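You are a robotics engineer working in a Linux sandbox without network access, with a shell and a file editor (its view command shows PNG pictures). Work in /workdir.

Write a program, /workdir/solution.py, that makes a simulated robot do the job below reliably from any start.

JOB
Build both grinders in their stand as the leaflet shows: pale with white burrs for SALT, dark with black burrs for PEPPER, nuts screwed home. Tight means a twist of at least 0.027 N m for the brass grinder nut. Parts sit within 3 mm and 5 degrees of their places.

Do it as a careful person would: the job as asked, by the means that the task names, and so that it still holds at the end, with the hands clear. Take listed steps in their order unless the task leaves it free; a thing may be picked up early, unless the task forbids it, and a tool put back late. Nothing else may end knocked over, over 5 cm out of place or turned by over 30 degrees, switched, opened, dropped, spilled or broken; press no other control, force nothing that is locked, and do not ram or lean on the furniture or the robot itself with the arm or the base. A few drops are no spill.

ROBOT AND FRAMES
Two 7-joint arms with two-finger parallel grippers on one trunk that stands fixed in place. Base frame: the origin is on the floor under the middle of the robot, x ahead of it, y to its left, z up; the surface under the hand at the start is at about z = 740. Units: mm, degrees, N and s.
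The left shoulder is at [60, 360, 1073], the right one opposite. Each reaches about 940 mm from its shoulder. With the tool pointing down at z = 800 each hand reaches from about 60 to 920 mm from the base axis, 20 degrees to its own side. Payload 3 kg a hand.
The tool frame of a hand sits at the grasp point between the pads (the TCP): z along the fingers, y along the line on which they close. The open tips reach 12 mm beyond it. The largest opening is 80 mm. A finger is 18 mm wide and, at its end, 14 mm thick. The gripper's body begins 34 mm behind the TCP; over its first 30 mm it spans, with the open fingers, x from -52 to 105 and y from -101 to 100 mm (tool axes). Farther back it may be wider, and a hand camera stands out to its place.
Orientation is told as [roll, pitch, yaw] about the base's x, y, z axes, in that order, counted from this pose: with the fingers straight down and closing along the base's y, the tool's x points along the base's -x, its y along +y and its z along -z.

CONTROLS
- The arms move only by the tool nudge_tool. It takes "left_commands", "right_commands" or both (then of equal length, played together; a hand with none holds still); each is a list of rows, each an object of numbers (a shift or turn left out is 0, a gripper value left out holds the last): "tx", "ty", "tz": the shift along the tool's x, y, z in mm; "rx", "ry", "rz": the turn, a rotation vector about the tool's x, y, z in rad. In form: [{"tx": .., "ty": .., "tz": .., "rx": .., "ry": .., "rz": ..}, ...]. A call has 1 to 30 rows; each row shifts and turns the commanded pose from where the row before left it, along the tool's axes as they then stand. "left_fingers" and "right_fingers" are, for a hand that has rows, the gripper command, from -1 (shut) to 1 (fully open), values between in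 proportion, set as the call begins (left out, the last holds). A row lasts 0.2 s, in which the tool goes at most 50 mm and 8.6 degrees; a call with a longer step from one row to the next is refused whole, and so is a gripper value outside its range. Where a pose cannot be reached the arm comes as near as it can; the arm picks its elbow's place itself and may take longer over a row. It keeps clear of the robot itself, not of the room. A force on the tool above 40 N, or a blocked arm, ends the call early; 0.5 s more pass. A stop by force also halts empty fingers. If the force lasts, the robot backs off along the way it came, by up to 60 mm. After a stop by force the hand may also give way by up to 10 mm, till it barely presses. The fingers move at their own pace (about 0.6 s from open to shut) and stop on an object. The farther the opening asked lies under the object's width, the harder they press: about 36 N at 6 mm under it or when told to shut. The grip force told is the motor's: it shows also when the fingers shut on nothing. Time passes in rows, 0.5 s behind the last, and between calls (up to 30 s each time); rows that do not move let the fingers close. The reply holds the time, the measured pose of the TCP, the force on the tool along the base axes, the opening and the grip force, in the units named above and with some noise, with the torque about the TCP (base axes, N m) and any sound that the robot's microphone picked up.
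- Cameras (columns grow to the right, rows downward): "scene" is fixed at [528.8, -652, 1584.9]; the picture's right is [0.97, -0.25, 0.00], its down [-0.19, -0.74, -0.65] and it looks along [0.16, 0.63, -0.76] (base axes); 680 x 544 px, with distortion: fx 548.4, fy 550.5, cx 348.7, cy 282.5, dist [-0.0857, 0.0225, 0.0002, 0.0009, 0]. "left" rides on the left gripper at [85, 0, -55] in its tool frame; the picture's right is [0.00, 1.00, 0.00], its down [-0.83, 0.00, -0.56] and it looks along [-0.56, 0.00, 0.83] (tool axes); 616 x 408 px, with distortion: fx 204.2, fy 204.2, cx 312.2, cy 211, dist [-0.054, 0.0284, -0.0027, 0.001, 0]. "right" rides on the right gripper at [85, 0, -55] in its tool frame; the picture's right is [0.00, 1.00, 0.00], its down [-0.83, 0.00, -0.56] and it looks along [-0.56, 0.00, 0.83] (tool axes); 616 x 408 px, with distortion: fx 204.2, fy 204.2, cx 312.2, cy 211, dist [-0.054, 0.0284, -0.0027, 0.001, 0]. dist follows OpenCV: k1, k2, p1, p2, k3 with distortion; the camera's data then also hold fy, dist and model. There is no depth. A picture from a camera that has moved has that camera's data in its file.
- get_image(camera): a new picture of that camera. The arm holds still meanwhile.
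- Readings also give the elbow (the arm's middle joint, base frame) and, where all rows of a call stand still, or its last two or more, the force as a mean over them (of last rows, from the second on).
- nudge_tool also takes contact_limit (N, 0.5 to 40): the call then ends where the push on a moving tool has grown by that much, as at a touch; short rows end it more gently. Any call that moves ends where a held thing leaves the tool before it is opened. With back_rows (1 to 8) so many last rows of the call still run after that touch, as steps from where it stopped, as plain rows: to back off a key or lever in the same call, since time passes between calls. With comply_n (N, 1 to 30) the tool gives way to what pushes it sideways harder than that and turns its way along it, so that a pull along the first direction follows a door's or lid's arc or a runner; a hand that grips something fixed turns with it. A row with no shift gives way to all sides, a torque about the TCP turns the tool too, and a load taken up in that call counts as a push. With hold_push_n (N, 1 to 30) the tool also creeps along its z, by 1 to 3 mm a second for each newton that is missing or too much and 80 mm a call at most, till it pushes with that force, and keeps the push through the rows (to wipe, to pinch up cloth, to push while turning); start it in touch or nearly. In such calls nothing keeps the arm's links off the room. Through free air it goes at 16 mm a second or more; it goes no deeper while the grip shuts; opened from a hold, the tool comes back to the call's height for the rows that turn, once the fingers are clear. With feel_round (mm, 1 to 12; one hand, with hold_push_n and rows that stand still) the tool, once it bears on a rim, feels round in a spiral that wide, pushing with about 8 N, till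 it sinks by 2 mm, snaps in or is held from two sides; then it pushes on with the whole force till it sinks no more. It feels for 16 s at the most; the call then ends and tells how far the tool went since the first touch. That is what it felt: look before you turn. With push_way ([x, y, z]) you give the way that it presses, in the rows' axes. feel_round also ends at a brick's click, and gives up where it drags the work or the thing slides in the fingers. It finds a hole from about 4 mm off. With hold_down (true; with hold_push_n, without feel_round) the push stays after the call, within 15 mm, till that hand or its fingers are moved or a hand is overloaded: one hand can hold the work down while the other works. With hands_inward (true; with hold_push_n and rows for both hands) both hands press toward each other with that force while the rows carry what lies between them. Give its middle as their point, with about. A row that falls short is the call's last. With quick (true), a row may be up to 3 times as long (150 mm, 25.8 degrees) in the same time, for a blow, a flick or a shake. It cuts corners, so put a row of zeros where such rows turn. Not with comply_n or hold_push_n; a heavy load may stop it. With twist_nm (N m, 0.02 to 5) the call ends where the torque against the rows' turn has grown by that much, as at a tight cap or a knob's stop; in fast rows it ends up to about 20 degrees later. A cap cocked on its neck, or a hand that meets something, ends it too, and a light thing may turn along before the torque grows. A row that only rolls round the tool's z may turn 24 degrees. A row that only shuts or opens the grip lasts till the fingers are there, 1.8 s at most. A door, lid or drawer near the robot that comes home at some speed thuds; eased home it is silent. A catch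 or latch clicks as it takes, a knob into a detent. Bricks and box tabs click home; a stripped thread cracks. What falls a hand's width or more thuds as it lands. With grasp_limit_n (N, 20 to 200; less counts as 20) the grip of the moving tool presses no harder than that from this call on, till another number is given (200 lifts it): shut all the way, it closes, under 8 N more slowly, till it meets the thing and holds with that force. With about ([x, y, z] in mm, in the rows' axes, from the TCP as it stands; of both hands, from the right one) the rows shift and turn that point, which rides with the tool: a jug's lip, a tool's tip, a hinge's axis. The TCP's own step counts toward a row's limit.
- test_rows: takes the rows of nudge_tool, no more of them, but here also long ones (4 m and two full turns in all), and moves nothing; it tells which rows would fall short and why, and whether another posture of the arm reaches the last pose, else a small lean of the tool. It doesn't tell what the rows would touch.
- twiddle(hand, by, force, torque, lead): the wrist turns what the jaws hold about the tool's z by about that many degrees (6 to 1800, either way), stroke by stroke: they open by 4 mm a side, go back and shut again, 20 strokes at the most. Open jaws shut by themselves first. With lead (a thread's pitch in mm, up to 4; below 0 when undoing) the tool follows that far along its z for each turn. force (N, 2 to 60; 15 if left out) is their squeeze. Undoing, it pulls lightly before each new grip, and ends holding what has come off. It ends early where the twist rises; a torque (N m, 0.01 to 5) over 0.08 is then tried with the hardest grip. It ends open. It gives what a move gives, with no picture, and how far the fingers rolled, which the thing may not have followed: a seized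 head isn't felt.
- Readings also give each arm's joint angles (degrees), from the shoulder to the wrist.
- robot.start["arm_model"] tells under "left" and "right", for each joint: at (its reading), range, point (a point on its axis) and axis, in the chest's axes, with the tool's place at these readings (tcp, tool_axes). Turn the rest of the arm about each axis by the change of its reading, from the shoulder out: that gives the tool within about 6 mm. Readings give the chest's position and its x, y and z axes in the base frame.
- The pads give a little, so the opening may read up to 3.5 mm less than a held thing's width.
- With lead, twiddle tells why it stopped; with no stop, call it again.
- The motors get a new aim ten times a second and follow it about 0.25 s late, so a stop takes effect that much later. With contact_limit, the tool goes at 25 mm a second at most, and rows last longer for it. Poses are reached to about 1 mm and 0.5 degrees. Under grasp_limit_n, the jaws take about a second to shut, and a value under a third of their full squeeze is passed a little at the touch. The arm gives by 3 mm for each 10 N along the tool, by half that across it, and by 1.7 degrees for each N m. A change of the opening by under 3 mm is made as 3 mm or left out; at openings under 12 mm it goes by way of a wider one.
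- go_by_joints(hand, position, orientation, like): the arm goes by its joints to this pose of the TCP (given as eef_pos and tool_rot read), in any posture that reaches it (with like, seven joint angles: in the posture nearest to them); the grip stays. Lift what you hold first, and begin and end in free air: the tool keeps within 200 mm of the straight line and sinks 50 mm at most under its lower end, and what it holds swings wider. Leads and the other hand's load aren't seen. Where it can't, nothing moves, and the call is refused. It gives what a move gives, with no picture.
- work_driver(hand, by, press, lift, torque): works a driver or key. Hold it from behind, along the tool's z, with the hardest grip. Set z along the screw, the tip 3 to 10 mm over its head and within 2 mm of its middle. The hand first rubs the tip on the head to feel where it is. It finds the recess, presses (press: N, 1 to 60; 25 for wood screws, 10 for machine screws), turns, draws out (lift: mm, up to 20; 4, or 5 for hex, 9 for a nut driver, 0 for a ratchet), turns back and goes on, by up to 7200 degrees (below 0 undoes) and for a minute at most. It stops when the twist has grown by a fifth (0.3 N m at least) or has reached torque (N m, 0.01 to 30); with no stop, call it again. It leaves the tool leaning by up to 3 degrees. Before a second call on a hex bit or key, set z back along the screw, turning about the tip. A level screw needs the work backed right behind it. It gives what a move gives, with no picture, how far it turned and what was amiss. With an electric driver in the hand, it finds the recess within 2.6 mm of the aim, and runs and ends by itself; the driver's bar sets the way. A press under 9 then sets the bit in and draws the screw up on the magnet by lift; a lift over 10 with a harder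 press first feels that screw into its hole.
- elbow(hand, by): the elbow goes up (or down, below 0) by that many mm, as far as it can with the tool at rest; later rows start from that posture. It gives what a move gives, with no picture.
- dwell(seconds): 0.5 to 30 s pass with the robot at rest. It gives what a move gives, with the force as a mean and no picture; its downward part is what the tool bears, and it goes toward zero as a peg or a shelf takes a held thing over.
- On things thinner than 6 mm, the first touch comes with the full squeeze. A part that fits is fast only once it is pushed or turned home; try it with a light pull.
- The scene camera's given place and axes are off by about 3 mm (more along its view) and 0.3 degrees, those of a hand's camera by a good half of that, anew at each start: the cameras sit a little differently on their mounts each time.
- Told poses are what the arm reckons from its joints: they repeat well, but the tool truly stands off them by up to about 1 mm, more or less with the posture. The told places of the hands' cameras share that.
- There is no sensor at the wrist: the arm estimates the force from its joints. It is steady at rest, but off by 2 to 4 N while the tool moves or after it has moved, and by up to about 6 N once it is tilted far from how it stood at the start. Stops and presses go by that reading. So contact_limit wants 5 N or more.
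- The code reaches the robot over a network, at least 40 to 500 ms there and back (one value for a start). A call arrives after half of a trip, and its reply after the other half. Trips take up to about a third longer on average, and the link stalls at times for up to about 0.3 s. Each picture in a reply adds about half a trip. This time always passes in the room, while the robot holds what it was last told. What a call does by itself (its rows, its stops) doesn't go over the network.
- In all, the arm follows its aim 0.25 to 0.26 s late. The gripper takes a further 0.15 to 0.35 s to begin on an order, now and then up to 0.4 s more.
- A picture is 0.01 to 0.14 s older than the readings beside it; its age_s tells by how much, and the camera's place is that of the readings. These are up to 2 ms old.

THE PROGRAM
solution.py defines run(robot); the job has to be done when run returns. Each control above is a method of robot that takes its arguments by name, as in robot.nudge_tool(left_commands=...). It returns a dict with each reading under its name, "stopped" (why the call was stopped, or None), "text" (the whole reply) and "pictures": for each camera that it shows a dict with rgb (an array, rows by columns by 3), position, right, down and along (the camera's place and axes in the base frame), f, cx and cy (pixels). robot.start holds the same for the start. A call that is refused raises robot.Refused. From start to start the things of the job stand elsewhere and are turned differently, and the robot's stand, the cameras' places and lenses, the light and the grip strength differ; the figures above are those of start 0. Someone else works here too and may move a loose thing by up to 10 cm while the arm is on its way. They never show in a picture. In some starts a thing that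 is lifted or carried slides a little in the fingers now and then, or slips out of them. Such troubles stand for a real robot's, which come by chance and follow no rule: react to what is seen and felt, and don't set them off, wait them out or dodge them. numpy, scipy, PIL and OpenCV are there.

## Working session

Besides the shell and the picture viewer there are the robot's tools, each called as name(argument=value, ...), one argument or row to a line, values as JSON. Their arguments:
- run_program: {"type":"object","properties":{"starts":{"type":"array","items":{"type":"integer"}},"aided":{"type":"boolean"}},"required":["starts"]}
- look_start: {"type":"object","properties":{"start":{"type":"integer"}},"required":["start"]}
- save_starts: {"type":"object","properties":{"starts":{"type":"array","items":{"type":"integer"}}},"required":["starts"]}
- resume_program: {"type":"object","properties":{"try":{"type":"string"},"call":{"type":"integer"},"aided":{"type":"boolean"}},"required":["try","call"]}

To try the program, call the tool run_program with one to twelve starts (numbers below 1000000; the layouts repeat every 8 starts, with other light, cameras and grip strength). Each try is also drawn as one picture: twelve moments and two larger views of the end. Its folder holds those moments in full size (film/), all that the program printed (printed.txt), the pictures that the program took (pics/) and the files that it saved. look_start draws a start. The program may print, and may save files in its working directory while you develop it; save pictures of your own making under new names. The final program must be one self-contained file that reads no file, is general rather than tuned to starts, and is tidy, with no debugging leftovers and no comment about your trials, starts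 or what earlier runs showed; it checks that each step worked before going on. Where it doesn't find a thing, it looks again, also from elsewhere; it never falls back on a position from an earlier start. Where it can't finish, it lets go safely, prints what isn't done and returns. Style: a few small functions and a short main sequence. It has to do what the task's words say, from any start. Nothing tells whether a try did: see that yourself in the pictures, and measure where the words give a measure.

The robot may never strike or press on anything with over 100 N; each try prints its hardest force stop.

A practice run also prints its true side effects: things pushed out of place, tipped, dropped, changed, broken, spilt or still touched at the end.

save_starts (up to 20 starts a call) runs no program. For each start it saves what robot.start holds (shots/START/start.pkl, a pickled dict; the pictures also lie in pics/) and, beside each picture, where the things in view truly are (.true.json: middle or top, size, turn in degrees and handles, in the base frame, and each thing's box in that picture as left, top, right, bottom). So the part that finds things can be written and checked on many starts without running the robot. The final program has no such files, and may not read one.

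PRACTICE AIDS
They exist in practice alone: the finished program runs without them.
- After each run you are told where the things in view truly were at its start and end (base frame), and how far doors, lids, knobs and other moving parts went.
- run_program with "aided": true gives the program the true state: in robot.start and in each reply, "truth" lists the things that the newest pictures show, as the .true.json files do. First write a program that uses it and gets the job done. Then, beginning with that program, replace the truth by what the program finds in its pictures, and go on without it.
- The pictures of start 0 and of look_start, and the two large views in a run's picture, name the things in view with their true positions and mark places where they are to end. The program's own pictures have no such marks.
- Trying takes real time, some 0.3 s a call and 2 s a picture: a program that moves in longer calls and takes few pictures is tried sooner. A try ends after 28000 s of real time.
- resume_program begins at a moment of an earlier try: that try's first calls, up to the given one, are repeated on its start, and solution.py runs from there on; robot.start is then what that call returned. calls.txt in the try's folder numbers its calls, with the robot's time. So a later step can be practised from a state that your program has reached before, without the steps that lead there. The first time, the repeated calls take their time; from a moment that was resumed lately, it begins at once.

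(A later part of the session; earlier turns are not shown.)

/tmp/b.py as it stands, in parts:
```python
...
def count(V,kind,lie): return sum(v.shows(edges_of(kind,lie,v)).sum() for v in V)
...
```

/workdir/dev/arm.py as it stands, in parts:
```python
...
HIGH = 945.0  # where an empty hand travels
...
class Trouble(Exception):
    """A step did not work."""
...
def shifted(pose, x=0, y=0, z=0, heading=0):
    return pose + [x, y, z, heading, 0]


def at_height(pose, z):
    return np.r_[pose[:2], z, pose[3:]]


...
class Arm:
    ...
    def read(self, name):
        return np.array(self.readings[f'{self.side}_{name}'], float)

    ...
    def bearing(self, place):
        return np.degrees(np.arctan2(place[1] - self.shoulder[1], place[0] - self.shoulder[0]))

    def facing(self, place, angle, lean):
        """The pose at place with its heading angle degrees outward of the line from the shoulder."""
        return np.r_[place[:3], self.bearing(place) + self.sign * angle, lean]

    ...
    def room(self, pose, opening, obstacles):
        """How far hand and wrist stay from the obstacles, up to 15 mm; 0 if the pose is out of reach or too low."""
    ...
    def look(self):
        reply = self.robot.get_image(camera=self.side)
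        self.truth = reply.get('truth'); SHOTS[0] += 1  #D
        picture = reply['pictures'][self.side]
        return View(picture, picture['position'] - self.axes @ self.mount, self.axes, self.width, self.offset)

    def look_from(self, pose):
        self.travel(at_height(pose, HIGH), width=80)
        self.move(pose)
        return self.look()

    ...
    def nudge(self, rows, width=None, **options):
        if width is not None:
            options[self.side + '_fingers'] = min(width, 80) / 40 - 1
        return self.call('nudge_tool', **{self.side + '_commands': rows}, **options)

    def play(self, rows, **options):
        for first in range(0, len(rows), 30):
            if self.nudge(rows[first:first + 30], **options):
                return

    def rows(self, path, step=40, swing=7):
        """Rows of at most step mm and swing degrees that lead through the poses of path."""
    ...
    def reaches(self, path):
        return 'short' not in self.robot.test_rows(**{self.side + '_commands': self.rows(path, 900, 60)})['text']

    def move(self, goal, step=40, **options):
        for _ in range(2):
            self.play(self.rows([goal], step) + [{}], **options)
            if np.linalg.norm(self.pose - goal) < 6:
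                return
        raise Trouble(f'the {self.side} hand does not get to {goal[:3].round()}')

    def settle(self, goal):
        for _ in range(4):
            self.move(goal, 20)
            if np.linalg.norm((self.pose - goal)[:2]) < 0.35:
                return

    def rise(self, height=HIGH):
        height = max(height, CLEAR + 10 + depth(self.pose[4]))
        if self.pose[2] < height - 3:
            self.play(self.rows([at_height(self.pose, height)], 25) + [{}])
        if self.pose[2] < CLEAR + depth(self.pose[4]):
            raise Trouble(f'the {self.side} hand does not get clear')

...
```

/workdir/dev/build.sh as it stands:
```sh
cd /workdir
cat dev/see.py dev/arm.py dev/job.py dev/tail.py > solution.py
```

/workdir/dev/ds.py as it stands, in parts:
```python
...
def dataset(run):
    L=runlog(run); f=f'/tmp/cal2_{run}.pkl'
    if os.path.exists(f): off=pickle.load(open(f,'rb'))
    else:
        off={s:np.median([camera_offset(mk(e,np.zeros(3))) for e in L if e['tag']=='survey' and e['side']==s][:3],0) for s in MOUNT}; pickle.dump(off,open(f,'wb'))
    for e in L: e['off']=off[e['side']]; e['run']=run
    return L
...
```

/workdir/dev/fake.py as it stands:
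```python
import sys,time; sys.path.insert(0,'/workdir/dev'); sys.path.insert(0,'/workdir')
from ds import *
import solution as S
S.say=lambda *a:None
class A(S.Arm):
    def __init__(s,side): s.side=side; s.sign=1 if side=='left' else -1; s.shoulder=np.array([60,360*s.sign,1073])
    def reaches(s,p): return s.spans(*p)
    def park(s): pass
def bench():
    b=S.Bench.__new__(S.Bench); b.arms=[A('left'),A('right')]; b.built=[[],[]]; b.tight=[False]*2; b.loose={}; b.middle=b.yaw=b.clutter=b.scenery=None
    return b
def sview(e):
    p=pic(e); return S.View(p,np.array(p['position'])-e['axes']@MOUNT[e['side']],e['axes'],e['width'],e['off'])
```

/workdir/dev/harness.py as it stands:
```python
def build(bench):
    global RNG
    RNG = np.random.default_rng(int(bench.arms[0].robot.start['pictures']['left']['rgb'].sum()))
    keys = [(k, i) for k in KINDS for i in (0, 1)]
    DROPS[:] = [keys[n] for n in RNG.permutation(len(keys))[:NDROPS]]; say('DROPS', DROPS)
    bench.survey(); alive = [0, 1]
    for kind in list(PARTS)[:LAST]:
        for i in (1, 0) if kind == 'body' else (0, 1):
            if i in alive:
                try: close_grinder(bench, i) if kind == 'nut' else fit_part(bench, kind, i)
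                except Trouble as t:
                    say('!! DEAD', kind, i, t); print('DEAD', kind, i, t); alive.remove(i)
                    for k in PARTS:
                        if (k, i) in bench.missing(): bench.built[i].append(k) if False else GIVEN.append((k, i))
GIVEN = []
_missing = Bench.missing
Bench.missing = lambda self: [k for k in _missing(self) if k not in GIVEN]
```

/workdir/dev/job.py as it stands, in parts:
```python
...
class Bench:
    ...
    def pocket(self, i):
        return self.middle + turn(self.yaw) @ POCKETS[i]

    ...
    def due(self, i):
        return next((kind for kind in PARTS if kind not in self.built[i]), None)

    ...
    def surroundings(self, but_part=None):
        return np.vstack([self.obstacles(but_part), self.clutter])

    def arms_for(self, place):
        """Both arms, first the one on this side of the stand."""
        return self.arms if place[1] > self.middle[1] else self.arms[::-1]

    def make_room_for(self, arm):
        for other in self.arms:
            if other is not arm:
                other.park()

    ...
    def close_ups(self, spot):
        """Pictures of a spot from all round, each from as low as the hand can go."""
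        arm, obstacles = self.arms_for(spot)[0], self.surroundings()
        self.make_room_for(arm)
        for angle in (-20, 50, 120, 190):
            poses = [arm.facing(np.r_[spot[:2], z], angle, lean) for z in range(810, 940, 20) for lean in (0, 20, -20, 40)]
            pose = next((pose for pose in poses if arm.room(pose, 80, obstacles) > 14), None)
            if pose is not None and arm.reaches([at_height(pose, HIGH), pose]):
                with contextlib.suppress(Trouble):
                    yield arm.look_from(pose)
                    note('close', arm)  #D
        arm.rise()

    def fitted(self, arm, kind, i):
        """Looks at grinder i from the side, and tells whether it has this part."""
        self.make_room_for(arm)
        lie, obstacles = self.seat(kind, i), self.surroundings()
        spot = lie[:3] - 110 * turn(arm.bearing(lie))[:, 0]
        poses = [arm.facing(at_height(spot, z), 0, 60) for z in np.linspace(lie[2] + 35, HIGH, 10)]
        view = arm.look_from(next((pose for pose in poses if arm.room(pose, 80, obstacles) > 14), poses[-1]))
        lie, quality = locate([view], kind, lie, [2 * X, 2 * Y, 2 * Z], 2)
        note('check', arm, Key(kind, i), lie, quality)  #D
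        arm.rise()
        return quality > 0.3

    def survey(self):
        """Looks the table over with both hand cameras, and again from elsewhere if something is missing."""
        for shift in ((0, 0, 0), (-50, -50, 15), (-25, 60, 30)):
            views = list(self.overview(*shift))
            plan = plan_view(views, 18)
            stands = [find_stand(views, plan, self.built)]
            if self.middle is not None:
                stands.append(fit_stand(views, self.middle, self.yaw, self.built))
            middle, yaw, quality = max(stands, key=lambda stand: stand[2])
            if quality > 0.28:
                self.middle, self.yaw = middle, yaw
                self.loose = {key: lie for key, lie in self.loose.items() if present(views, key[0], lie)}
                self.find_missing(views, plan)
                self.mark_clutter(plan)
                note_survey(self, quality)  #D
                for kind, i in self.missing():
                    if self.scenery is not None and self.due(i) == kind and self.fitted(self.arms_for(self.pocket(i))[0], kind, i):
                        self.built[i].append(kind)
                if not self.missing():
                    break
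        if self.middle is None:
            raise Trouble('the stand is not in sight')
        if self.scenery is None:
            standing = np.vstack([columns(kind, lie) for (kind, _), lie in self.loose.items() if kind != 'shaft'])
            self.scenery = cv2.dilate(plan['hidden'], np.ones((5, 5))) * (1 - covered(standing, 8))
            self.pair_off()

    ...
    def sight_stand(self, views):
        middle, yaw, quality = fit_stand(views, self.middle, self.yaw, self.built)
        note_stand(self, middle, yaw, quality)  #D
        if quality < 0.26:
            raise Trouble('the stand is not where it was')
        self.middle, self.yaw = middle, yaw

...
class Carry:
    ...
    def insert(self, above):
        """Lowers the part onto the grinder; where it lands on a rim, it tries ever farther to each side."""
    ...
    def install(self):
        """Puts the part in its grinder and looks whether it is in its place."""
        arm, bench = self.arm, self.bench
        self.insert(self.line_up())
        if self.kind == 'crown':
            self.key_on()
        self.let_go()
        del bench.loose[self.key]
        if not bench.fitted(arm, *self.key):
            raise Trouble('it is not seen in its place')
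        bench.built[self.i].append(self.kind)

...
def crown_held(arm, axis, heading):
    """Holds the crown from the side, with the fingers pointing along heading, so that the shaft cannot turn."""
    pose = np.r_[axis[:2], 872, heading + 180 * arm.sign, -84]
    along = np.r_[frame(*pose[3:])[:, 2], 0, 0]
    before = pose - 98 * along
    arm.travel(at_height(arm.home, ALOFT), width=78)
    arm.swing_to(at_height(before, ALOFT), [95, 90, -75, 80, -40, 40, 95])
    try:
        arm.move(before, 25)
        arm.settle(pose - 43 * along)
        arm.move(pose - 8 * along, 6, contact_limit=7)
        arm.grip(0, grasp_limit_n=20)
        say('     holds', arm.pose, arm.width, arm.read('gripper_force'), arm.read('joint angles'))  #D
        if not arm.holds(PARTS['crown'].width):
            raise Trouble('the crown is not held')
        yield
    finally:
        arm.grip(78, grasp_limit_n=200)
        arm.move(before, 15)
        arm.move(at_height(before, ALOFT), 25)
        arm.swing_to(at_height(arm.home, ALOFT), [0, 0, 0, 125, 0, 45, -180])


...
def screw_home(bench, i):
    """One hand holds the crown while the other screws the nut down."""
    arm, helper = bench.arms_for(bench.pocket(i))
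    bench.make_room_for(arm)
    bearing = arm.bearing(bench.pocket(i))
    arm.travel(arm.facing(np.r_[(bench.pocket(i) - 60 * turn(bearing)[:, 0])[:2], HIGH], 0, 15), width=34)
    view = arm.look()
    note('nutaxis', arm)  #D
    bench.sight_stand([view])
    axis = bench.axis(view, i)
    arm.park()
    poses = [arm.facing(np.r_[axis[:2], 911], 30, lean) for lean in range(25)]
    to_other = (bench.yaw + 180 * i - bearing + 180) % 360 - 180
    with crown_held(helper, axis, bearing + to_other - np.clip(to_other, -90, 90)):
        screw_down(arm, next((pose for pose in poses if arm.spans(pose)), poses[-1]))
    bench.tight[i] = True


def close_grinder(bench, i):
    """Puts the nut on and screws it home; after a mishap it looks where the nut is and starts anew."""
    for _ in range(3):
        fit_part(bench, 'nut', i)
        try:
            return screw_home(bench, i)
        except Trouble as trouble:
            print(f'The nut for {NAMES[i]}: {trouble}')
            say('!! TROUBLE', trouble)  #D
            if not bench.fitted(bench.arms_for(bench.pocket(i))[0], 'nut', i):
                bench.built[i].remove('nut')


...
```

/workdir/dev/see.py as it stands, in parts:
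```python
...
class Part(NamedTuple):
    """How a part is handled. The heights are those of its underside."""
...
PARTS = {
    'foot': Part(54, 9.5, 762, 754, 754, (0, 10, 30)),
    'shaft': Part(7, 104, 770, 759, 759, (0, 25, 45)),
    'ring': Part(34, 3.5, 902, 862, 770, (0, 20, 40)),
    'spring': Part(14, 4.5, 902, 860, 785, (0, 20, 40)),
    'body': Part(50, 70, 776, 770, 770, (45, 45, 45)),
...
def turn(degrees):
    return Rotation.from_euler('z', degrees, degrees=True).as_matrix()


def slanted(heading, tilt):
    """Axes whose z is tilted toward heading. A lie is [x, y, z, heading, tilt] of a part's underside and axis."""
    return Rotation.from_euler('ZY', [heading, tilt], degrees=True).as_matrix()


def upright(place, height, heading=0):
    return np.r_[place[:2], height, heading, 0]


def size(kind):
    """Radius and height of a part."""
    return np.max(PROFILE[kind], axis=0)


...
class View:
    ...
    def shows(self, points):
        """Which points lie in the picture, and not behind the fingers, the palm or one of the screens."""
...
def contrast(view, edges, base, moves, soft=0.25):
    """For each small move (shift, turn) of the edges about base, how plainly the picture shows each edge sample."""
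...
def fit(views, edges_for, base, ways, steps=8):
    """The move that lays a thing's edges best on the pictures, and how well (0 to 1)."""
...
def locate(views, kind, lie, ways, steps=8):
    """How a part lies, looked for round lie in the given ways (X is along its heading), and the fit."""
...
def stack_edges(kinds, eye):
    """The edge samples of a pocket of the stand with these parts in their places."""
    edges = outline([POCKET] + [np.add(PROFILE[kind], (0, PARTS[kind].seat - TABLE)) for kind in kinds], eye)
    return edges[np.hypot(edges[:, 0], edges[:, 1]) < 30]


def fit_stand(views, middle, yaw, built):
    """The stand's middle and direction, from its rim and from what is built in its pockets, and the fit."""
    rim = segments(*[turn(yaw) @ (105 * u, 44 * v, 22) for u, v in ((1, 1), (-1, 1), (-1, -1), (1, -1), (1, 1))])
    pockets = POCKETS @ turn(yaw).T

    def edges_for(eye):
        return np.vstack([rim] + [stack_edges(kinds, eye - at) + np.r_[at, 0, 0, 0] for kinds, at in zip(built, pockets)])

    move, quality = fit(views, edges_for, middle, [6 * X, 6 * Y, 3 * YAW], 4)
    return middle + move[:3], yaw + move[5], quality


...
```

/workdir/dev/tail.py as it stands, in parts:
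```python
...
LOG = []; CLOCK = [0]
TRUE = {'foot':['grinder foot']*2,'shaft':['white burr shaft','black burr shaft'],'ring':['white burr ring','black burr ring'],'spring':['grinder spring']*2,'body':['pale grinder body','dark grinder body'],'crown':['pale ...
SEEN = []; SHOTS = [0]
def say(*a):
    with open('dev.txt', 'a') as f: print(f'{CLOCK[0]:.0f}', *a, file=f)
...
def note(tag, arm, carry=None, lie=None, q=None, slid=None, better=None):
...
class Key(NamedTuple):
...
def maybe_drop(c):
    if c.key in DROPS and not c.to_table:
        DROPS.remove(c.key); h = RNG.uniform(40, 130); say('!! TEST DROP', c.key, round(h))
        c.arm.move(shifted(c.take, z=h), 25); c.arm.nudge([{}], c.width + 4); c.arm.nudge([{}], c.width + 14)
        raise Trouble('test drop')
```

View /tmp/m.png

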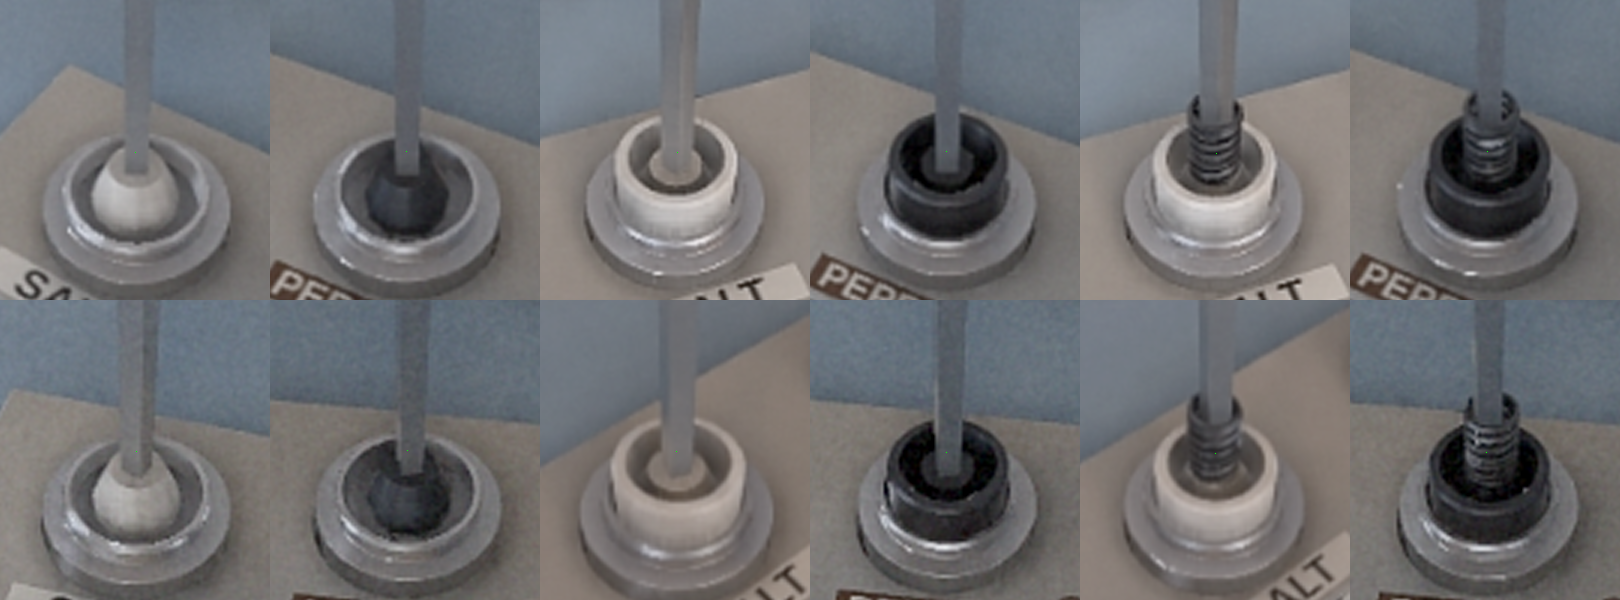

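```bash
cd /workdir && cat > /tmp/t13.py <<'E'
import sys; sys.path.insert(0,'/workdir/dev')
from fake import *
import collections
np.set_printoptions(precision=2,linewidth=220)
K=list(S.PARTS); R=collections.defaultdict(list); ims=[]
def measures(v,at,k):
    ways=[2.5*S.X,2.5*S.Y,1.5*S.Z]
    m1,q1=S.fit([v],lambda eye:S.stack_edges(K[:k+1],eye),at,ways,2)
    m0,q0=S.fit([v],lambda eye:S.stack_edges(K[:k],eye),at,ways,2)
    a,b=[S.stack_edges(K[:n],v.eye-at) for n in (k+1,k)]
    a,b=[e[v.shows(at+e[:,:3])] for e in (a,b)]
    d=np.linalg.norm(a[:,None,:3]-b[None,:,:3],axis=-1)
    new,lost=a[d.min(1)>0.5],b[d.min(0)>0.5]
    mv=(m1 if q1>q0 else m0)[None]
    cn,cl=[S.contrast(v,e,at,mv).sum()/max(len(e),1) for e in (new,lost)]
    return q1-q0,cn,cn-cl
for run in [d[5:] for d in sorted(glob.glob('runs/%s_start*'%sys.argv[1]))]:
    for e in dataset(run):
        if e['tag']=='check' and e['truth']:
            c=[t for t in e['truth'] if t['name']=='grinder foot']
            tgt=e['pose'][:2]+120*S.turn(e['pose'][3])[:2,0]
            if not c: continue
            t=min(c,key=lambda t:np.linalg.norm(t['centre'][:2]-tgt)); v=sview(e); k=K.index(e['kind'])
            for j,name in ((k,'pos'),(k+1,'neg')):
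                if j<7: R[K[j],name].append(measures(v,np.r_[t['centre'][:2],740],j))
for k in sorted(R): r=np.array(R[k]); print(k,len(r),*[f'{r[:,c].min():.2f}..{r[:,c].max():.2f}  ' for c in range(3)])
E
python /tmp/t13.py 028
```

```text
('body', 'neg') 6 -0.20..-0.15   0.15..0.20   -0.33..-0.28  
('foot', 'pos') 6 -0.04..0.08   0.31..0.53   -0.18..0.16  
('ring', 'neg') 6 -0.05..-0.03   0.27..0.39   -0.27..-0.13  
('ring', 'pos') 6 0.05..0.06   0.48..0.67   0.24..0.29  
('shaft', 'neg') 6 -0.15..-0.12   0.21..0.27   -0.48..-0.36  
('shaft', 'pos') 6 -0.02..0.02   0.33..0.50   0.11..0.24  
('spring', 'neg') 6 -0.06..-0.04   0.21..0.28   -0.25..-0.19  
('spring', 'pos') 6 0.01..0.03   0.45..0.52   0.15..0.26  
```

```bash
cd /workdir && sed -i 's/mv=(m1 if q1>q0 else m0)\[None\]/mv=m1[None]/; s/return q1-q0,cn,cn-cl/return cn,cl,cn-cl/' /tmp/t13.py && python /tmp/t13.py 028; grep -h "stack" runs/02[78]_start*/dev.txt | awk '{print $NF}' | sort -n | head -8 | tr '\n' ' '; echo;  grep -h "  stand" runs/02[78]_start*/dev.txt | awk '{print $NF}' | sort -n | head -8 | tr '\n' ' '
```

```text
('body', 'neg') 6 0.16..0.21   0.43..0.52   -0.31..-0.24  
('foot', 'pos') 6 0.50..0.55   0.35..0.39   0.15..0.18  
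('ring', 'neg') 6 0.28..0.39   0.43..0.52   -0.20..-0.12  
('ring', 'pos') 6 0.48..0.67   0.23..0.42   0.24..0.29  
('shaft', 'neg') 6 0.21..0.26   0.58..0.73   -0.48..-0.35  
('shaft', 'pos') 6 0.35..0.50   0.18..0.26   0.17..0.24  
('spring', 'neg') 6 0.21..0.28   0.40..0.52   -0.25..-0.19  
('spring', 'pos') 6 0.45..0.52   0.24..0.34   0.15..0.26  
0.0 0.0 0.0 0.0 0.0 0.0 0.0 0.0 
0.38 0.38 0.39 0.39 0.4 0.4 0.4 0.4 
```

```bash
cd /workdir && python - <<'E'
import glob,re,collections
R=collections.defaultdict(list)
for f in glob.glob('runs/02[78]_start*/dev.txt'):
    kind=tag=None
    for l in open(f):
        w=l.split()
        if w[1]=='PLAN': kind=w[2][2:-2]
        if w[1] in('target','entry','check'): tag=w[1]
        if w[1]=='stack': R[kind,tag].append(float(w[-1]))
for k,v in sorted(R.items()): print(k,len(v),sorted(v)[:6],max(v))
E
```

```text
('body', 'entry') 16 [0.0, 0.0, 0.0, 0.0, 0.0, 0.0] 0.0
('body', 'target') 16 [0.44, 0.48, 0.48, 0.49, 0.49, 0.49] 0.55
('crown', 'target') 16 [0.48, 0.49, 0.49, 0.5, 0.51, 0.51] 0.58
('nut', 'check') 14 [0.47, 0.5, 0.52, 0.52, 0.53, 0.53] 0.68
('nut', 'target') 12 [0.51, 0.53, 0.55, 0.56, 0.56, 0.59] 0.66
('ring', 'target') 22 [0.47, 0.48, 0.48, 0.51, 0.51, 0.51] 0.59
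('shaft', 'entry') 22 [0.42, 0.42, 0.44, 0.45, 0.45, 0.46] 0.52
('shaft', 'target') 22 [0.37, 0.38, 0.4, 0.4, 0.41, 0.41] 0.51
('spring', 'target') 22 [0.48, 0.49, 0.5, 0.51, 0.51, 0.52] 0.65
```

```bash
cd /workdir && cat > /tmp/t14.py <<'E'
import sys; sys.path.insert(0,'/workdir/dev')
from fake import *
import collections
np.set_printoptions(precision=2,linewidth=220)
K=list(S.PARTS); rng=np.random.default_rng(0); P=[];N=[]
for run in ['027_start%d'%k for k in (8,9,11,13,15)]:
    L=dataset(run); st=[t for e in L for t in e['truth'] or [] if t['name']=='grinder stand'][0]; built=[[],[]]
    for e in L:
        if e['tag']=='check' and e['kind'] not in built[e['i']]: built[e['i']].append(e['kind'])
        if e['tag']=='target':
            v=sview(e); lie=e['lie']; r,h=S.size(e['kind'])
            v.screens=[(*(lie[:3]+z*S.slanted(*lie[3:])[:,2]),r+1) for z in np.linspace(0,h,12)]
            m=np.r_[st['centre'][:2],740]; P.append(S.fit_stand([v],m,st['yaw'],built)[2])
            for _ in range(3):
                d=rng.uniform(20,100); a=rng.uniform(0,360); dy=rng.uniform(-12,12)
                N.append((S.fit_stand([v],m+d*S.turn(a)[:,0],st['yaw']+dy,built)[2],d,(a-st['yaw'])%180,dy))
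print(np.sort(P)[:10]); N=np.array(sorted(N)); print(N[-8:],np.quantile(N[:,0],[.5,.9]))
E
python /tmp/t14.py
```

```text
[0.39 0.39 0.4  0.4  0.41 0.42 0.42 0.42 0.42 0.43]
[[  0.31  25.78 118.99   5.86]
 [  0.31  98.67  10.34   6.68]
 [  0.32  26.78 106.48   5.66]
 [  0.32  25.9   63.42  -1.72]
 [  0.32  21.92 130.81   9.2 ]
 [  0.34  20.8   70.42 -10.11]
 [  0.34  28.44 120.48  10.25]
 [  0.36  99.52 173.23  -0.35]] [0.17 0.26]
```

```bash
cd /workdir && cat > dev/sub.py <<'E'
def sub(f,*pairs):
    s=open(f).read()
    for a,b in zip(pairs[::2],pairs[1::2]):
        assert s.count(a)==1,(f,a,s.count(a)); s=s.replace(a,b)
    open(f,'w').write(s)
E
python - <<'E'
import sys; sys.path.insert(0,'dev')
from sub import sub
sub('dev/see.py','''def fit_stand(''','''def shows_last(view, pocket, kinds):
    """Whether the last of these parts is in a pocket: its edges must be plainer than those that it would hide."""
    move, _ = fit([view], functools.partial(stack_edges, kinds), pocket, [2.5 * X, 2.5 * Y, 1.5 * Z], 2)
    stacks = [stack_edges(stack, view.eye - pocket) for stack in (kinds, kinds[:-1])]
    full, bare = (edges[view.shows(pocket + edges[:, :3])] for edges in stacks)
    apart = np.linalg.norm(full[:, None, :3] - bare[:, :3], axis=-1) > 0.5
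    own, hidden = (contrast(view, edges, pocket, move[None]).sum() / max(len(edges), 1)
                   for edges in (full[apart.all(1)], bare[apart.all(0)]))
    say('   shows', kinds[-1], f'{own:.2f} {hidden:.2f}', '!! ABSENT' * bool(own <= max(hidden, 0.28)))  #D
    return own > max(hidden, 0.28)


def fit_stand(''',"'foot': Part(54, 9.5, 762, 754, 754, (0, 10, 30))","'foot': Part(54, 9.5, 762, 754, 754, (0, 10, 45))")
s=open('dev/job.py').read()
a=s.index('    def fitted('); b=s.index('    def survey(')
s=s[:a]+'''    def fitted(self, kind, i, arm=None):
        """Looks at grinder i from the side, and tells whether it has this part."""
        seat, obstacles = self.seat(kind, i), self.surroundings()
        arm = arm or self.arms_for(seat)[0]
        self.make_room_for(arm)
        spot = seat[:3] - 130 * turn(arm.bearing(seat))[:, 0]
        poses = [arm.facing(at_height(spot, z), 0, lean) for z in np.linspace(seat[2] + 35, HIGH, 8) for lean in (45, 35)]
        view = arm.look_from(next((pose for pose in poses if arm.can_stand(pose, obstacles)), poses[-1]))
        note('check', arm, Key(kind, i))  #D
        arm.rise()
        return shows_last(view, self.pocket(i), list(PARTS)[:list(PARTS).index(kind) + 1])

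'''+s[b:]
open('dev/job.py','w').write(s)
sub('dev/job.py',
'''            pose = next((pose for pose in poses if arm.room(pose, 80, obstacles) > 14), None)
            if pose is not None and arm.reaches([at_height(pose, HIGH), pose]):
''','''            pose = next((pose for pose in poses if arm.can_stand(pose, obstacles)), None)
            if pose is not None:
''',
"self.due(i) == kind and self.fitted(self.arms_for(self.pocket(i))[0], kind, i):","self.due(i) == kind and self.fitted(kind, i):",
"if not bench.fitted(arm, *self.key):","if not bench.fitted(*self.key, arm):",
"if not bench.fitted(bench.arms_for(bench.pocket(i))[0], 'nut', i):","if not bench.fitted('nut', i):",
"        if quality < 0.26:\n            raise Trouble('the stand","        if quality < 0.32:\n            raise Trouble('the stand",
"        arm.move(before, 25)\n        arm.settle(","        arm.move(before, 25)\n        v = arm.look(); note('side', arm, Key('crown', 0), *locate([v], 'crown', upright(axis, 853), [4 * X, 4 * Y], 4))  #D\n        arm.settle(",
"for lean in range(25)]","for lean in range(32)]")
sub('dev/arm.py','''    def move(self, goal''','''    def can_stand(self, pose, obstacles):
        """Whether the open hand can come down to pose, well clear of the obstacles."""
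        return self.room(pose, 80, obstacles) > 14 and self.reaches([at_height(self.pose, HIGH), at_height(pose, HIGH), pose])

    def move(self, goal''')
sub('dev/tail.py',"c.arm.move(shifted(c.take, z=h), 25); c.arm.nudge([{}], c.width + 4)",
"c.arm.move(shifted(c.take, z=h), 25); c.arm.play(c.arm.rows([c.arm.pose + [RNG.uniform(-25, 5), RNG.uniform(-20, 20), 0, 0, RNG.uniform(*((-30, -5) if c.take[4] > 30 else (5, 30)))]]) + [{}]); c.arm.nudge([{}], c.width + 4)",
"RNG.uniform(40, 130)","RNG.uniform(60, 120)")
sub('dev/harness.py',"bench.survey(); alive = [0, 1]","bench.survey(); alive = [0, 1]; bench.fitted('foot', 0)")
E
sh dev/build.sh && cat dev/harness.py >> solution.py && echo "KINDS = list(PARTS); NDROPS = 3; LAST = 7" >> solution.py && python -c "import solution"
```

```text
(no output)
```

run_program(
  starts=[16,17,18,19,20,21,22,23],
  aided=true,
)

```text
start 16: the program ran to its end; ended at 1941 s after 947 calls; force stops 0; side effects: none; picture: runs/029_start16/film.png
truly, at the start (base frame, mm): grinder stand middle [774.0, -31.0, 751.0], turned -74.0 degrees; grinder foot middle [640.0, 118.0, 751.0], turned -84.0 degrees; white burr shaft middle [861.0, -310.0, 818.0], turned -86.0 degrees; white burr ring middle [654.0, 252.0, 749.0], turned -58.0 degrees; grinder spring middle [829.0, 127.0, 751.0], turned -107.0 degrees; pale grinder body middle [895.0, 302.0, 785.0], turned -94.0 degrees; pale grinder crown middle [784.0, 278.0, 759.0], turned -73.0 degrees; grinder foot middle [646.0, -42.0, 751.0], turned -58.0 degrees; black burr shaft middle [856.0, -240.0, 818.0], turned -86.0 degrees; black burr ring middle [632.0, -233.0, 749.0], turned -67.0 degrees; grinder spring middle [809.0, -176.0, 751.0], turned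 -97.0 degrees; dark grinder body middle [813.0, 193.0, 785.0], turned -80.0 degrees; dark grinder crown middle [707.0, -288.0, 759.0], turned -72.0 degrees; brass grinder nut middle [886.0, 370.0, 748.0], turned -130.0 degrees; brass grinder nut middle [752.0, -381.0, 748.0], turned -68.0 degrees; drying rack arm middle [761.0, 528.0, 760.0], turned -90.0 degrees
truly, at the end (base frame, mm): grinder stand middle [774.0, -31.0, 751.0], turned -74.0 degrees; grinder foot middle [760.0, 18.0, 765.0], turned -91.0 degrees; white burr shaft middle [759.0, 18.0, 830.0], turned -61.0 degrees; pale grinder body middle [761.0, 18.0, 815.0], turned -122.0 degrees; pale grinder crown middle [882.0, 484.0, 762.0], turned -135.0 degrees; grinder foot middle [787.0, -78.0, 765.0], turned -65.0 degrees; dark grinder body middle [787.0, -77.0, 815.0], turned -39.0 degrees; dark grinder crown middle [787.0, -77.0, 872.0], turned -39.0 degrees; brass grinder nut middle [886.0, 370.0, 748.0], turned -130.0 degrees; brass grinder nut middle [787.0, -77.0, 901.0], turned -45.0 degrees; drying rack arm middle [761.0, 528.0, 760.0], turned -90.0 degrees; drying rack arm middle [761.0, 573.0, 760.0], turned -90.0 degrees; drying rack arm middle [761.0, 618.0, 760.0], turned -90.0 degrees; pizza box lid flap middle [780.0, -592.0, 741.0], turned to 0.0 degrees (shut 90.0, open 0.0); drying rack arm middle [761.0, 663.0, 760.0], turned -90.0 degrees; shaft block middle [858.0, -275.0, 749.0], turned -86.0 degrees
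truly, parts that move: pizza box lid flap turns from 90 (shut) to 0 (open) degrees: 0 at the start, 0 to 0 on the way, 0 at the end
The foot for PEPPER: test drop
The spring for PEPPER: test drop
The crown for SALT: test drop
The crown for SALT: it slipped out of the left hand
DEAD crown 0 no hand gets at the crown for SALT
SALT: crown not fitted, nut not fitted, nut not tight
PEPPER: built

start 17: the program ran to its end; ended at 1932 s after 1026 calls; force stops 0; side effects: none; picture: runs/029_start17/film.png
truly, at the start (base frame, mm): grinder stand middle [758.0, -1.0, 751.0], turned -119.0 degrees; grinder foot middle [665.0, 177.0, 751.0], turned -83.0 degrees; white burr shaft middle [856.0, -281.0, 818.0], turned -94.0 degrees; white burr ring middle [681.0, 270.0, 749.0], turned -91.0 degrees; grinder spring middle [813.0, 178.0, 751.0], turned -104.0 degrees; pale grinder body middle [902.0, 324.0, 785.0], turned -79.0 degrees; pale grinder crown middle [746.0, 245.0, 759.0], turned -105.0 degrees; grinder foot middle [626.0, -187.0, 751.0], turned -103.0 degrees; black burr shaft middle [861.0, -211.0, 818.0], turned -94.0 degrees; black burr ring middle [693.0, -197.0, 749.0], turned -88.0 degrees; grinder spring middle [775.0, -186.0, 751.0], turned -58.0 degrees; dark grinder body middle [880.0, 205.0, 785.0], turned -113.0 degrees; dark grinder crown middle [725.0, -281.0, 759.0], turned -54.0 degrees; brass grinder nut middle [634.0, 282.0, 748.0], turned -66.0 degrees; brass grinder nut middle [675.0, -379.0, 748.0], turned -61.0 degrees; shaft block middle [859.0, -246.0, 749.0], turned -94.0 degrees
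truly, at the end (base frame, mm): grinder stand middle [759.0, -1.0, 751.0], turned -119.0 degrees; grinder foot middle [784.0, 43.0, 765.0], turned -109.0 degrees; white burr shaft middle [795.0, -402.0, 748.0], turned -70.0 degrees; white burr ring middle [681.0, 270.0, 749.0], turned -91.0 degrees; grinder spring middle [813.0, 178.0, 751.0], turned -104.0 degrees; pale grinder body middle [902.0, 324.0, 785.0], turned -79.0 degrees; pale grinder crown middle [746.0, 245.0, 759.0], turned -105.0 degrees; grinder foot middle [734.0, -45.0, 765.0], turned -95.0 degrees; black burr shaft middle [861.0, -211.0, 818.0], turned -94.0 degrees; black burr ring middle [693.0, -197.0, 749.0], turned -88.0 degrees; grinder spring middle [775.0, -186.0, 751.0], turned -58.0 degrees; dark grinder body middle [880.0, 205.0, 785.0], turned -113.0 degrees; dark grinder crown middle [725.0, -281.0, 759.0], turned -54.0 degrees; brass grinder nut middle [634.0, 282.0, 748.0], turned -66.0 degrees; brass grinder nut middle [675.0, -379.0, 748.0], turned -61.0 degrees; drying rack arm middle [761.0, 528.0, 760.0], turned -90.0 degrees
truly, parts that move: pizza box lid flap turns from 90 (shut) to 0 (open) degrees: 0 at the start, 0 to 0 on the way, 0 at the end
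The foot for SALT: test drop
The foot for PEPPER: the right hand does not get to [617. -99. 789.]
DEAD foot 1 the right hand does not get to [618. -99. 789.]
The shaft for SALT: test drop
The shaft for SALT: the right hand does not get to [ 711.    3. 1030.]
The shaft for SALT: the right hand does not get to [ 711.    3. 1029.]
The shaft for SALT: the right hand does not get to [ 710.    3. 1029.]
The shaft for SALT: the right hand does not get to [ 711.    3. 1030.]
The shaft for SALT: the right hand does not get to [ 710.    3. 1030.]
The shaft for SALT: the right hand does not get to [ 710.    3. 1029.]
The shaft for SALT: the right hand does not get to [ 711.    3. 1030.]
The shaft for SALT: the right hand does not get to [ 711.    3. 1029.]
DEAD shaft 0 the shaft for SALT could not be fitted
SALT: shaft not fitted, ring not fitted, spring not fitted, body not fitted, crown not fitted, nut not fitted, nut not tight
PEPPER: foot not fitted, shaft not fitted, ring not fitted, spring not fitted, body not fitted, crown not fitted, nut not fitted, nut not tight

start 18: the program ran to its end; ended at 1167 s after 624 calls; force stops 0; side effects: none; picture: runs/029_start18/film.png
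truly, at the start (base frame, mm): grinder stand middle [770.0, -1.0, 751.0], turned -118.0 degrees; grinder foot middle [627.0, 104.0, 751.0], turned -116.0 degrees; white burr shaft middle [852.0, -321.0, 818.0], turned -96.0 degrees; white burr ring middle [672.0, 284.0, 749.0], turned -64.0 degrees; grinder spring middle [806.0, 140.0, 751.0], turned -116.0 degrees; pale grinder body middle [916.0, 318.0, 785.0], turned -74.0 degrees; pale grinder crown middle [747.0, 248.0, 759.0], turned -95.0 degrees; grinder foot middle [641.0, -180.0, 751.0], turned -54.0 degrees; black burr shaft middle [860.0, -251.0, 818.0], turned -96.0 degrees; black burr ring middle [715.0, -317.0, 749.0], turned -88.0 degrees; grinder spring middle [774.0, -176.0, 751.0], turned -123.0 degrees; dark grinder body middle [882.0, 238.0, 785.0], turned -97.0 degrees; dark grinder crown middle [751.0, -239.0, 759.0], turned -77.0 degrees; brass grinder nut middle [684.0, 372.0, 748.0], turned -53.0 degrees; brass grinder nut middle [627.0, -342.0, 748.0], turned -121.0 degrees; drying rack arm middle [761.0, 528.0, 760.0], turned -90.0 degrees
truly, at the end (base frame, mm): grinder stand middle [769.0, -1.0, 751.0], turned -118.0 degrees; grinder foot middle [792.0, 43.0, 765.0], turned -112.0 degrees; pale grinder body middle [792.0, 44.0, 815.0], turned -95.0 degrees; pale grinder crown middle [791.0, 44.0, 872.0], turned -100.0 degrees; grinder foot middle [747.0, -45.0, 765.0], turned -47.0 degrees; black burr shaft middle [860.0, -251.0, 818.0], turned -96.0 degrees; black burr ring middle [715.0, -317.0, 749.0], turned -88.0 degrees; grinder spring middle [774.0, -176.0, 751.0], turned -123.0 degrees; dark grinder body middle [882.0, 238.0, 785.0], turned -97.0 degrees; dark grinder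 crown middle [751.0, -239.0, 759.0], turned -77.0 degrees; brass grinder nut middle [792.0, 44.0, 901.0], turned -83.0 degrees; brass grinder nut middle [627.0, -342.0, 748.0], turned -121.0 degrees; drying rack arm middle [761.0, 528.0, 760.0], turned -90.0 degrees; drying rack arm middle [761.0, 573.0, 760.0], turned -90.0 degrees; drying rack arm middle [761.0, 618.0, 760.0], turned -90.0 degrees; pizza box lid flap middle [780.0, -592.0, 741.0], turned to 0.0 degrees (shut 90.0, open 0.0)
truly, parts that move: pizza box lid flap turns from 90 (shut) to 0 (open) degrees: 0 at the start, 0 to 0 on the way, 0 at the end
The foot for PEPPER: test drop
The foot for PEPPER: the right hand does not get to [ 628. -100.  789.]
DEAD foot 1 the right hand does not get to [ 628. -100.  789.]
The spring for SALT: test drop
SALT: built
PEPPER: foot not fitted, shaft not fitted, ring not fitted, spring not fitted, body not fitted, crown not fitted, nut not fitted, nut not tight

start 19: the program ran to its end; ended at 63 s after 35 calls; force stops 0; side effects: none; picture: runs/029_start19/film.png
truly, at the start (base frame, mm): grinder stand middle [751.0, -5.0, 751.0], turned -72.0 degrees; grinder foot middle [624.0, 141.0, 751.0], turned -111.0 degrees; white burr shaft middle [899.0, -243.0, 818.0], turned -93.0 degrees; white burr ring middle [716.0, 292.0, 749.0], turned -110.0 degrees; grinder spring middle [682.0, 160.0, 751.0], turned -93.0 degrees; pale grinder body middle [941.0, 270.0, 785.0], turned -58.0 degrees; pale grinder crown middle [844.0, 216.0, 759.0], turned -83.0 degrees; grinder foot middle [628.0, -90.0, 751.0], turned -111.0 degrees; black burr shaft middle [903.0, -173.0, 818.0], turned -93.0 degrees; black burr ring middle [696.0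, -254.0, 749.0], turned -89.0 degrees; grinder spring middle [719.0, -210.0, 751.0], turned -71.0 degrees; dark grinder body middle [892.0, 137.0, 785.0], turned -107.0 degrees; dark grinder crown middle [801.0, -259.0, 759.0], turned -85.0 degrees; brass grinder nut middle [686.0, 368.0, 748.0], turned -111.0 degrees; brass grinder nut middle [737.0, -390.0, 748.0], turned -79.0 degrees; drying rack arm middle [761.0, 528.0, 760.0], turned -90.0 degrees
truly, at the end (base frame, mm): grinder stand middle [751.0, -5.0, 751.0], turned -72.0 degrees; grinder foot middle [624.0, 141.0, 751.0], turned -111.0 degrees; white burr shaft middle [899.0, -243.0, 818.0], turned -93.0 degrees; white burr ring middle [716.0, 292.0, 749.0], turned -110.0 degrees; grinder spring middle [682.0, 160.0, 751.0], turned -93.0 degrees; pale grinder body middle [941.0, 270.0, 785.0], turned -58.0 degrees; pale grinder crown middle [844.0, 216.0, 759.0], turned -83.0 degrees; grinder foot middle [628.0, -90.0, 751.0], turned -111.0 degrees; black burr shaft middle [903.0, -173.0, 818.0], turned -93.0 degrees; black burr ring middle [696.0, -254.0, 749.0], turned -89.0 degrees; grinder spring middle [719.0, -210.0, 751.0], turned -71.0 degrees; dark grinder body middle [892.0, 137.0, 785.0], turned -107.0 degrees; dark grinder crown middle [801.0, -259.0, 759.0], turned -85.0 degrees; brass grinder nut middle [686.0, 368.0, 748.0], turned -111.0 degrees; brass grinder nut middle [737.0, -390.0, 748.0], turned -79.0 degrees; drying rack arm middle [761.0, 528.0, 760.0], turned -90.0 degrees
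truly, parts that move: pizza box lid flap turns from 90 (shut) to 0 (open) degrees: 0 at the start, 0 to 0 on the way, 0 at the end
Stopped: the left hand does not get to [618.  98. 811.]
SALT: foot not fitted, shaft not fitted, ring not fitted, spring not fitted, body not fitted, crown not fitted, nut not fitted, nut not tight
PEPPER: foot not fitted, shaft not fitted, ring not fitted, spring not fitted, body not fitted, crown not fitted, nut not fitted, nut not tight

start 20: the program ran to its end; ended at 2048 s after 1006 calls; force stops 0; side effects: none; picture: runs/029_start20/film.png
truly, at the start (base frame, mm): grinder stand middle [796.0, -44.0, 751.0], turned -113.0 degrees; grinder foot middle [697.0, 143.0, 751.0], turned -89.0 degrees; white burr shaft middle [864.0, -289.0, 818.0], turned -91.0 degrees; white burr ring middle [633.0, 185.0, 749.0], turned -94.0 degrees; grinder spring middle [670.0, 88.0, 751.0], turned -66.0 degrees; pale grinder body middle [945.0, 263.0, 785.0], turned -91.0 degrees; pale grinder crown middle [748.0, 289.0, 759.0], turned -101.0 degrees; grinder foot middle [654.0, -128.0, 751.0], turned -99.0 degrees; black burr shaft middle [865.0, -219.0, 818.0], turned -91.0 degrees; black burr ring middle [643.0, -224.0, 749.0], turned -97.0 degrees; grinder spring middle [684.0, -192.0, 751.0], turned -88.0 degrees; dark grinder body middle [855.0, 249.0, 785.0], turned -78.0 degrees; dark grinder crown middle [742.0, -258.0, 759.0], turned -68.0 degrees; brass grinder nut middle [792.0, 399.0, 748.0], turned -122.0 degrees; brass grinder nut middle [640.0, -280.0, 748.0], turned -94.0 degrees
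truly, at the end (base frame, mm): grinder stand middle [796.0, -43.0, 751.0], turned -113.0 degrees; grinder foot middle [818.0, 3.0, 765.0], turned -125.0 degrees; pale grinder body middle [818.0, 3.0, 815.0], turned -122.0 degrees; pale grinder crown middle [818.0, 4.0, 872.0], turned -131.0 degrees; grinder foot middle [777.0, -89.0, 765.0], turned -46.0 degrees; dark grinder body middle [777.0, -89.0, 815.0], turned -83.0 degrees; dark grinder crown middle [777.0, -89.0, 872.0], turned -56.0 degrees; brass grinder nut middle [818.0, 3.0, 901.0], turned -162.0 degrees; brass grinder nut middle [777.0, -89.0, 901.0], turned -78.0 degrees; drying rack arm middle [761.0, 528.0, 760.0], turned -90.0 degrees; drying rack arm middle [761.0, 573.0, 760.0], turned -90.0 degrees; drying rack arm middle [761.0, 618.0, 760.0], turned -90.0 degrees; pizza box lid flap middle [780.0, -592.0, 741.0], turned to 0.0 degrees (shut 90.0, open 0.0); drying rack arm middle [761.0, 663.0, 760.0], turned -90.0 degrees; dowel rest middle [765.0, 640.0, 750.0], turned -90.0 degrees; shaft block middle [865.0, -254.0, 749.0], turned -91.0 degrees
truly, parts that move: pizza box lid flap turns from 90 (shut) to 0 (open) degrees: 0 at the start, 0 to 0 on the way, 0 at the end
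The foot for PEPPER: test drop
The shaft for SALT: test drop
The ring for SALT: test drop
The ring for PEPPER: it slipped out of the right hand
SALT: built
PEPPER: built

start 21: the program ran to its end; ended at 62 s after 35 calls; force stops 0; side effects: none; picture: runs/029_start21/film.png
truly, at the start (base frame, mm): grinder stand middle [751.0, -7.0, 751.0], turned -69.0 degrees; grinder foot middle [638.0, 165.0, 751.0], turned -82.0 degrees; white burr shaft middle [882.0, -197.0, 818.0], turned -94.0 degrees; white burr ring middle [620.0, 236.0, 749.0], turned -115.0 degrees; grinder spring middle [793.0, 160.0, 751.0], turned -57.0 degrees; pale grinder body middle [861.0, 341.0, 785.0], turned -113.0 degrees; pale grinder crown middle [763.0, 289.0, 759.0], turned -73.0 degrees; grinder foot middle [624.0, -183.0, 751.0], turned -105.0 degrees; black burr shaft middle [887.0, -127.0, 818.0], turned -94.0 degrees; black burr ring middle [800.0, -182.0, 749.0], turned -104.0 degrees; grinder spring middle [718.0, -186.0, 751.0], turned -82.0 degrees; dark grinder body middle [859.0, 238.0, 785.0], turned -100.0 degrees; dark grinder crown middle [762.0, -290.0, 759.0], turned -97.0 degrees; brass grinder nut middle [725.0, 222.0, 748.0], turned -81.0 degrees; brass grinder nut middle [799.0, -387.0, 748.0], turned -89.0 degrees; drying rack arm middle [761.0, 528.0, 760.0], turned -90.0 degrees
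truly, at the end (base frame, mm): grinder stand middle [751.0, -7.0, 751.0], turned -69.0 degrees; grinder foot middle [638.0, 165.0, 751.0], turned -82.0 degrees; white burr shaft middle [882.0, -197.0, 818.0], turned -94.0 degrees; white burr ring middle [620.0, 236.0, 749.0], turned -115.0 degrees; grinder spring middle [793.0, 160.0, 751.0], turned -57.0 degrees; pale grinder body middle [861.0, 341.0, 785.0], turned -113.0 degrees; pale grinder crown middle [763.0, 289.0, 759.0], turned -73.0 degrees; grinder foot middle [624.0, -183.0, 751.0], turned -105.0 degrees; black burr shaft middle [887.0, -127.0, 818.0], turned -94.0 degrees; black burr ring middle [800.0, -182.0, 749.0], turned -104.0 degrees; grinder spring middle [718.0, -186.0, 751.0], turned -82.0 degrees; dark grinder body middle [859.0, 238.0, 785.0], turned -100.0 degrees; dark grinder crown middle [762.0, -290.0, 759.0], turned -97.0 degrees; brass grinder nut middle [725.0, 222.0, 748.0], turned -81.0 degrees; brass grinder nut middle [799.0, -387.0, 748.0], turned -89.0 degrees; drying rack arm middle [761.0, 528.0, 760.0], turned -90.0 degrees
truly, parts that move: pizza box lid flap turns from 90 (shut) to 0 (open) degrees: 0 at the start, 0 to 0 on the way, 0 at the end
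Stopped: the left hand does not get to [616.  95. 811.]
SALT: foot not fitted, shaft not fitted, ring not fitted, spring not fitted, body not fitted, crown not fitted, nut not fitted, nut not tight
PEPPER: foot not fitted, shaft not fitted, ring not fitted, spring not fitted, body not fitted, crown not fitted, nut not fitted, nut not tight

start 22: the program ran to its end; ended at 1315 s after 816 calls; force stops 1, the hardest at 40 N; side effects: none; picture: runs/029_start22/film.png
truly, at the start (base frame, mm): grinder stand middle [800.0, -47.0, 751.0], turned -96.0 degrees; grinder foot middle [682.0, 97.0, 751.0], turned -61.0 degrees; white burr shaft middle [898.0, -236.0, 818.0], turned -91.0 degrees; white burr ring middle [621.0, 222.0, 749.0], turned -87.0 degrees; grinder spring middle [776.0, 208.0, 751.0], turned -70.0 degrees; pale grinder body middle [887.0, 310.0, 785.0], turned -85.0 degrees; pale grinder crown middle [694.0, 192.0, 759.0], turned -97.0 degrees; grinder foot middle [651.0, -44.0, 751.0], turned -122.0 degrees; black burr shaft middle [899.0, -166.0, 818.0], turned -91.0 degrees; black burr ring middle [600.0, -201.0, 749.0], turned -93.0 degrees; grinder spring middle [730.0, -221.0, 751.0], turned -98.0 degrees; dark grinder body middle [837.0, 167.0, 785.0], turned -104.0 degrees; dark grinder crown middle [684.0, -278.0, 759.0], turned -105.0 degrees; brass grinder nut middle [643.0, 359.0, 748.0], turned -91.0 degrees; brass grinder nut middle [787.0, -398.0, 748.0], turned -126.0 degrees; drying rack arm middle [761.0, 528.0, 760.0], turned -90.0 degrees
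truly, at the end (base frame, mm): grinder stand middle [800.0, -47.0, 751.0], turned -96.0 degrees; grinder foot middle [805.0, 2.0, 765.0], turned -112.0 degrees; white burr shaft middle [805.0, 2.0, 830.0], turned 80.0 degrees; pale grinder body middle [805.0, 2.0, 815.0], turned -108.0 degrees; pale grinder crown middle [805.0, 2.0, 872.0], turned -107.0 degrees; grinder foot middle [795.0, -97.0, 765.0], turned -130.0 degrees; black burr shaft middle [795.0, -97.0, 831.0], turned -86.0 degrees; dark grinder body middle [795.0, -96.0, 815.0], turned -82.0 degrees; dark grinder crown middle [795.0, -97.0, 872.0], turned -92.0 degrees; brass grinder nut middle [787.0, -398.0, 748.0], turned -126.0 degrees; shaft block middle [899.0, -200.0, 749.0], turned -91.0 degrees; pizza box lid flap middle [780.0, -592.0, 741.0], turned to 0.0 degrees (shut 90.0, open 0.0)
truly, parts that move: pizza box lid flap turns from 90 (shut) to 0 (open) degrees: 0 at the start, 0 to 0 on the way, 0 at the end
The shaft for SALT: test drop
The ring for SALT: test drop
The ring for PEPPER: test drop
DEAD nut 0 the right hand does not get to [ 580. -400. 1000.]
DEAD nut 1 no hand gets at the nut for PEPPER
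SALT: nut not fitted, nut not tight
PEPPER: nut not fitted, nut not tight

start 23: the program ran to its end; ended at 1738 s after 1037 calls; force stops 0; side effects: none; picture: runs/029_start23/film.png
truly, at the start (base frame, mm): grinder stand middle [790.0, -44.0, 751.0], turned -77.0 degrees; grinder foot middle [630.0, 120.0, 751.0], turned -88.0 degrees; white burr shaft middle [889.0, -323.0, 818.0], turned -72.0 degrees; white burr ring middle [690.0, 238.0, 749.0], turned -98.0 degrees; grinder spring middle [818.0, 222.0, 751.0], turned -63.0 degrees; pale grinder body middle [854.0, 316.0, 785.0], turned -95.0 degrees; pale grinder crown middle [772.0, 286.0, 759.0], turned -116.0 degrees; grinder foot middle [641.0, -142.0, 751.0], turned -78.0 degrees; black burr shaft middle [867.0, -257.0, 818.0], turned -72.0 degrees; black burr ring middle [684.0, -215.0, 749.0], turned -123.0 degrees; grinder spring middle [800.0, -206.0, 751.0], turned -69.0 degrees; dark grinder body middle [890.0, 216.0, 785.0], turned -102.0 degrees; dark grinder crown middle [778.0, -263.0, 759.0], turned -84.0 degrees; brass grinder nut middle [660.0, 312.0, 748.0], turned -126.0 degrees; brass grinder nut middle [625.0, -257.0, 748.0], turned -96.0 degrees; shaft block middle [878.0, -290.0, 749.0], turned -72.0 degrees
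truly, at the end (base frame, mm): grinder stand middle [790.0, -44.0, 751.0], turned -77.0 degrees; grinder foot middle [778.0, 4.0, 765.0], turned -91.0 degrees; white burr shaft middle [778.0, 4.0, 830.0], turned -6.0 degrees; white burr ring middle [778.0, 3.0, 779.0], turned -111.0 degrees; grinder spring middle [790.0, 189.0, 747.0], turned -43.0 degrees; pale grinder body middle [699.0, 158.0, 785.0], turned -2.0 degrees; pale grinder crown middle [772.0, 286.0, 759.0], turned -116.0 degrees; grinder foot middle [801.0, -94.0, 765.0], turned -48.0 degrees; dark grinder body middle [801.0, -95.0, 815.0], turned 34.0 degrees; dark grinder crown middle [801.0, -95.0, 872.0], turned -69.0 degrees; brass grinder nut middle [660.0, 312.0, 748.0], turned -126.0 degrees; brass grinder nut middle [801.0, -95.0, 901.0], turned -90.0 degrees; drying rack arm middle [761.0, 528.0, 760.0], turned -90.0 degrees; drying rack arm middle [761.0, 573.0, 760.0], turned -90.0 degrees; pizza box lid flap middle [780.0, -592.0, 741.0], turned to 0.0 degrees (shut 90.0, open 0.0); shaft block middle [878.0, -290.0, 749.0], turned -72.0 degrees
truly, parts that move: pizza box lid flap turns from 90 (shut) to 0 (open) degrees: 0 at the start, 0 to 0 on the way, 0 at the end
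The shaft for PEPPER: test drop
The spring for SALT: test drop
The spring for SALT: a part has been moved
DEAD spring 0 the spring for SALT could not be fitted
The crown for PEPPER: test drop
SALT: spring not fitted, body not fitted, crown not fitted, nut not fitted, nut not tight
PEPPER: built
```

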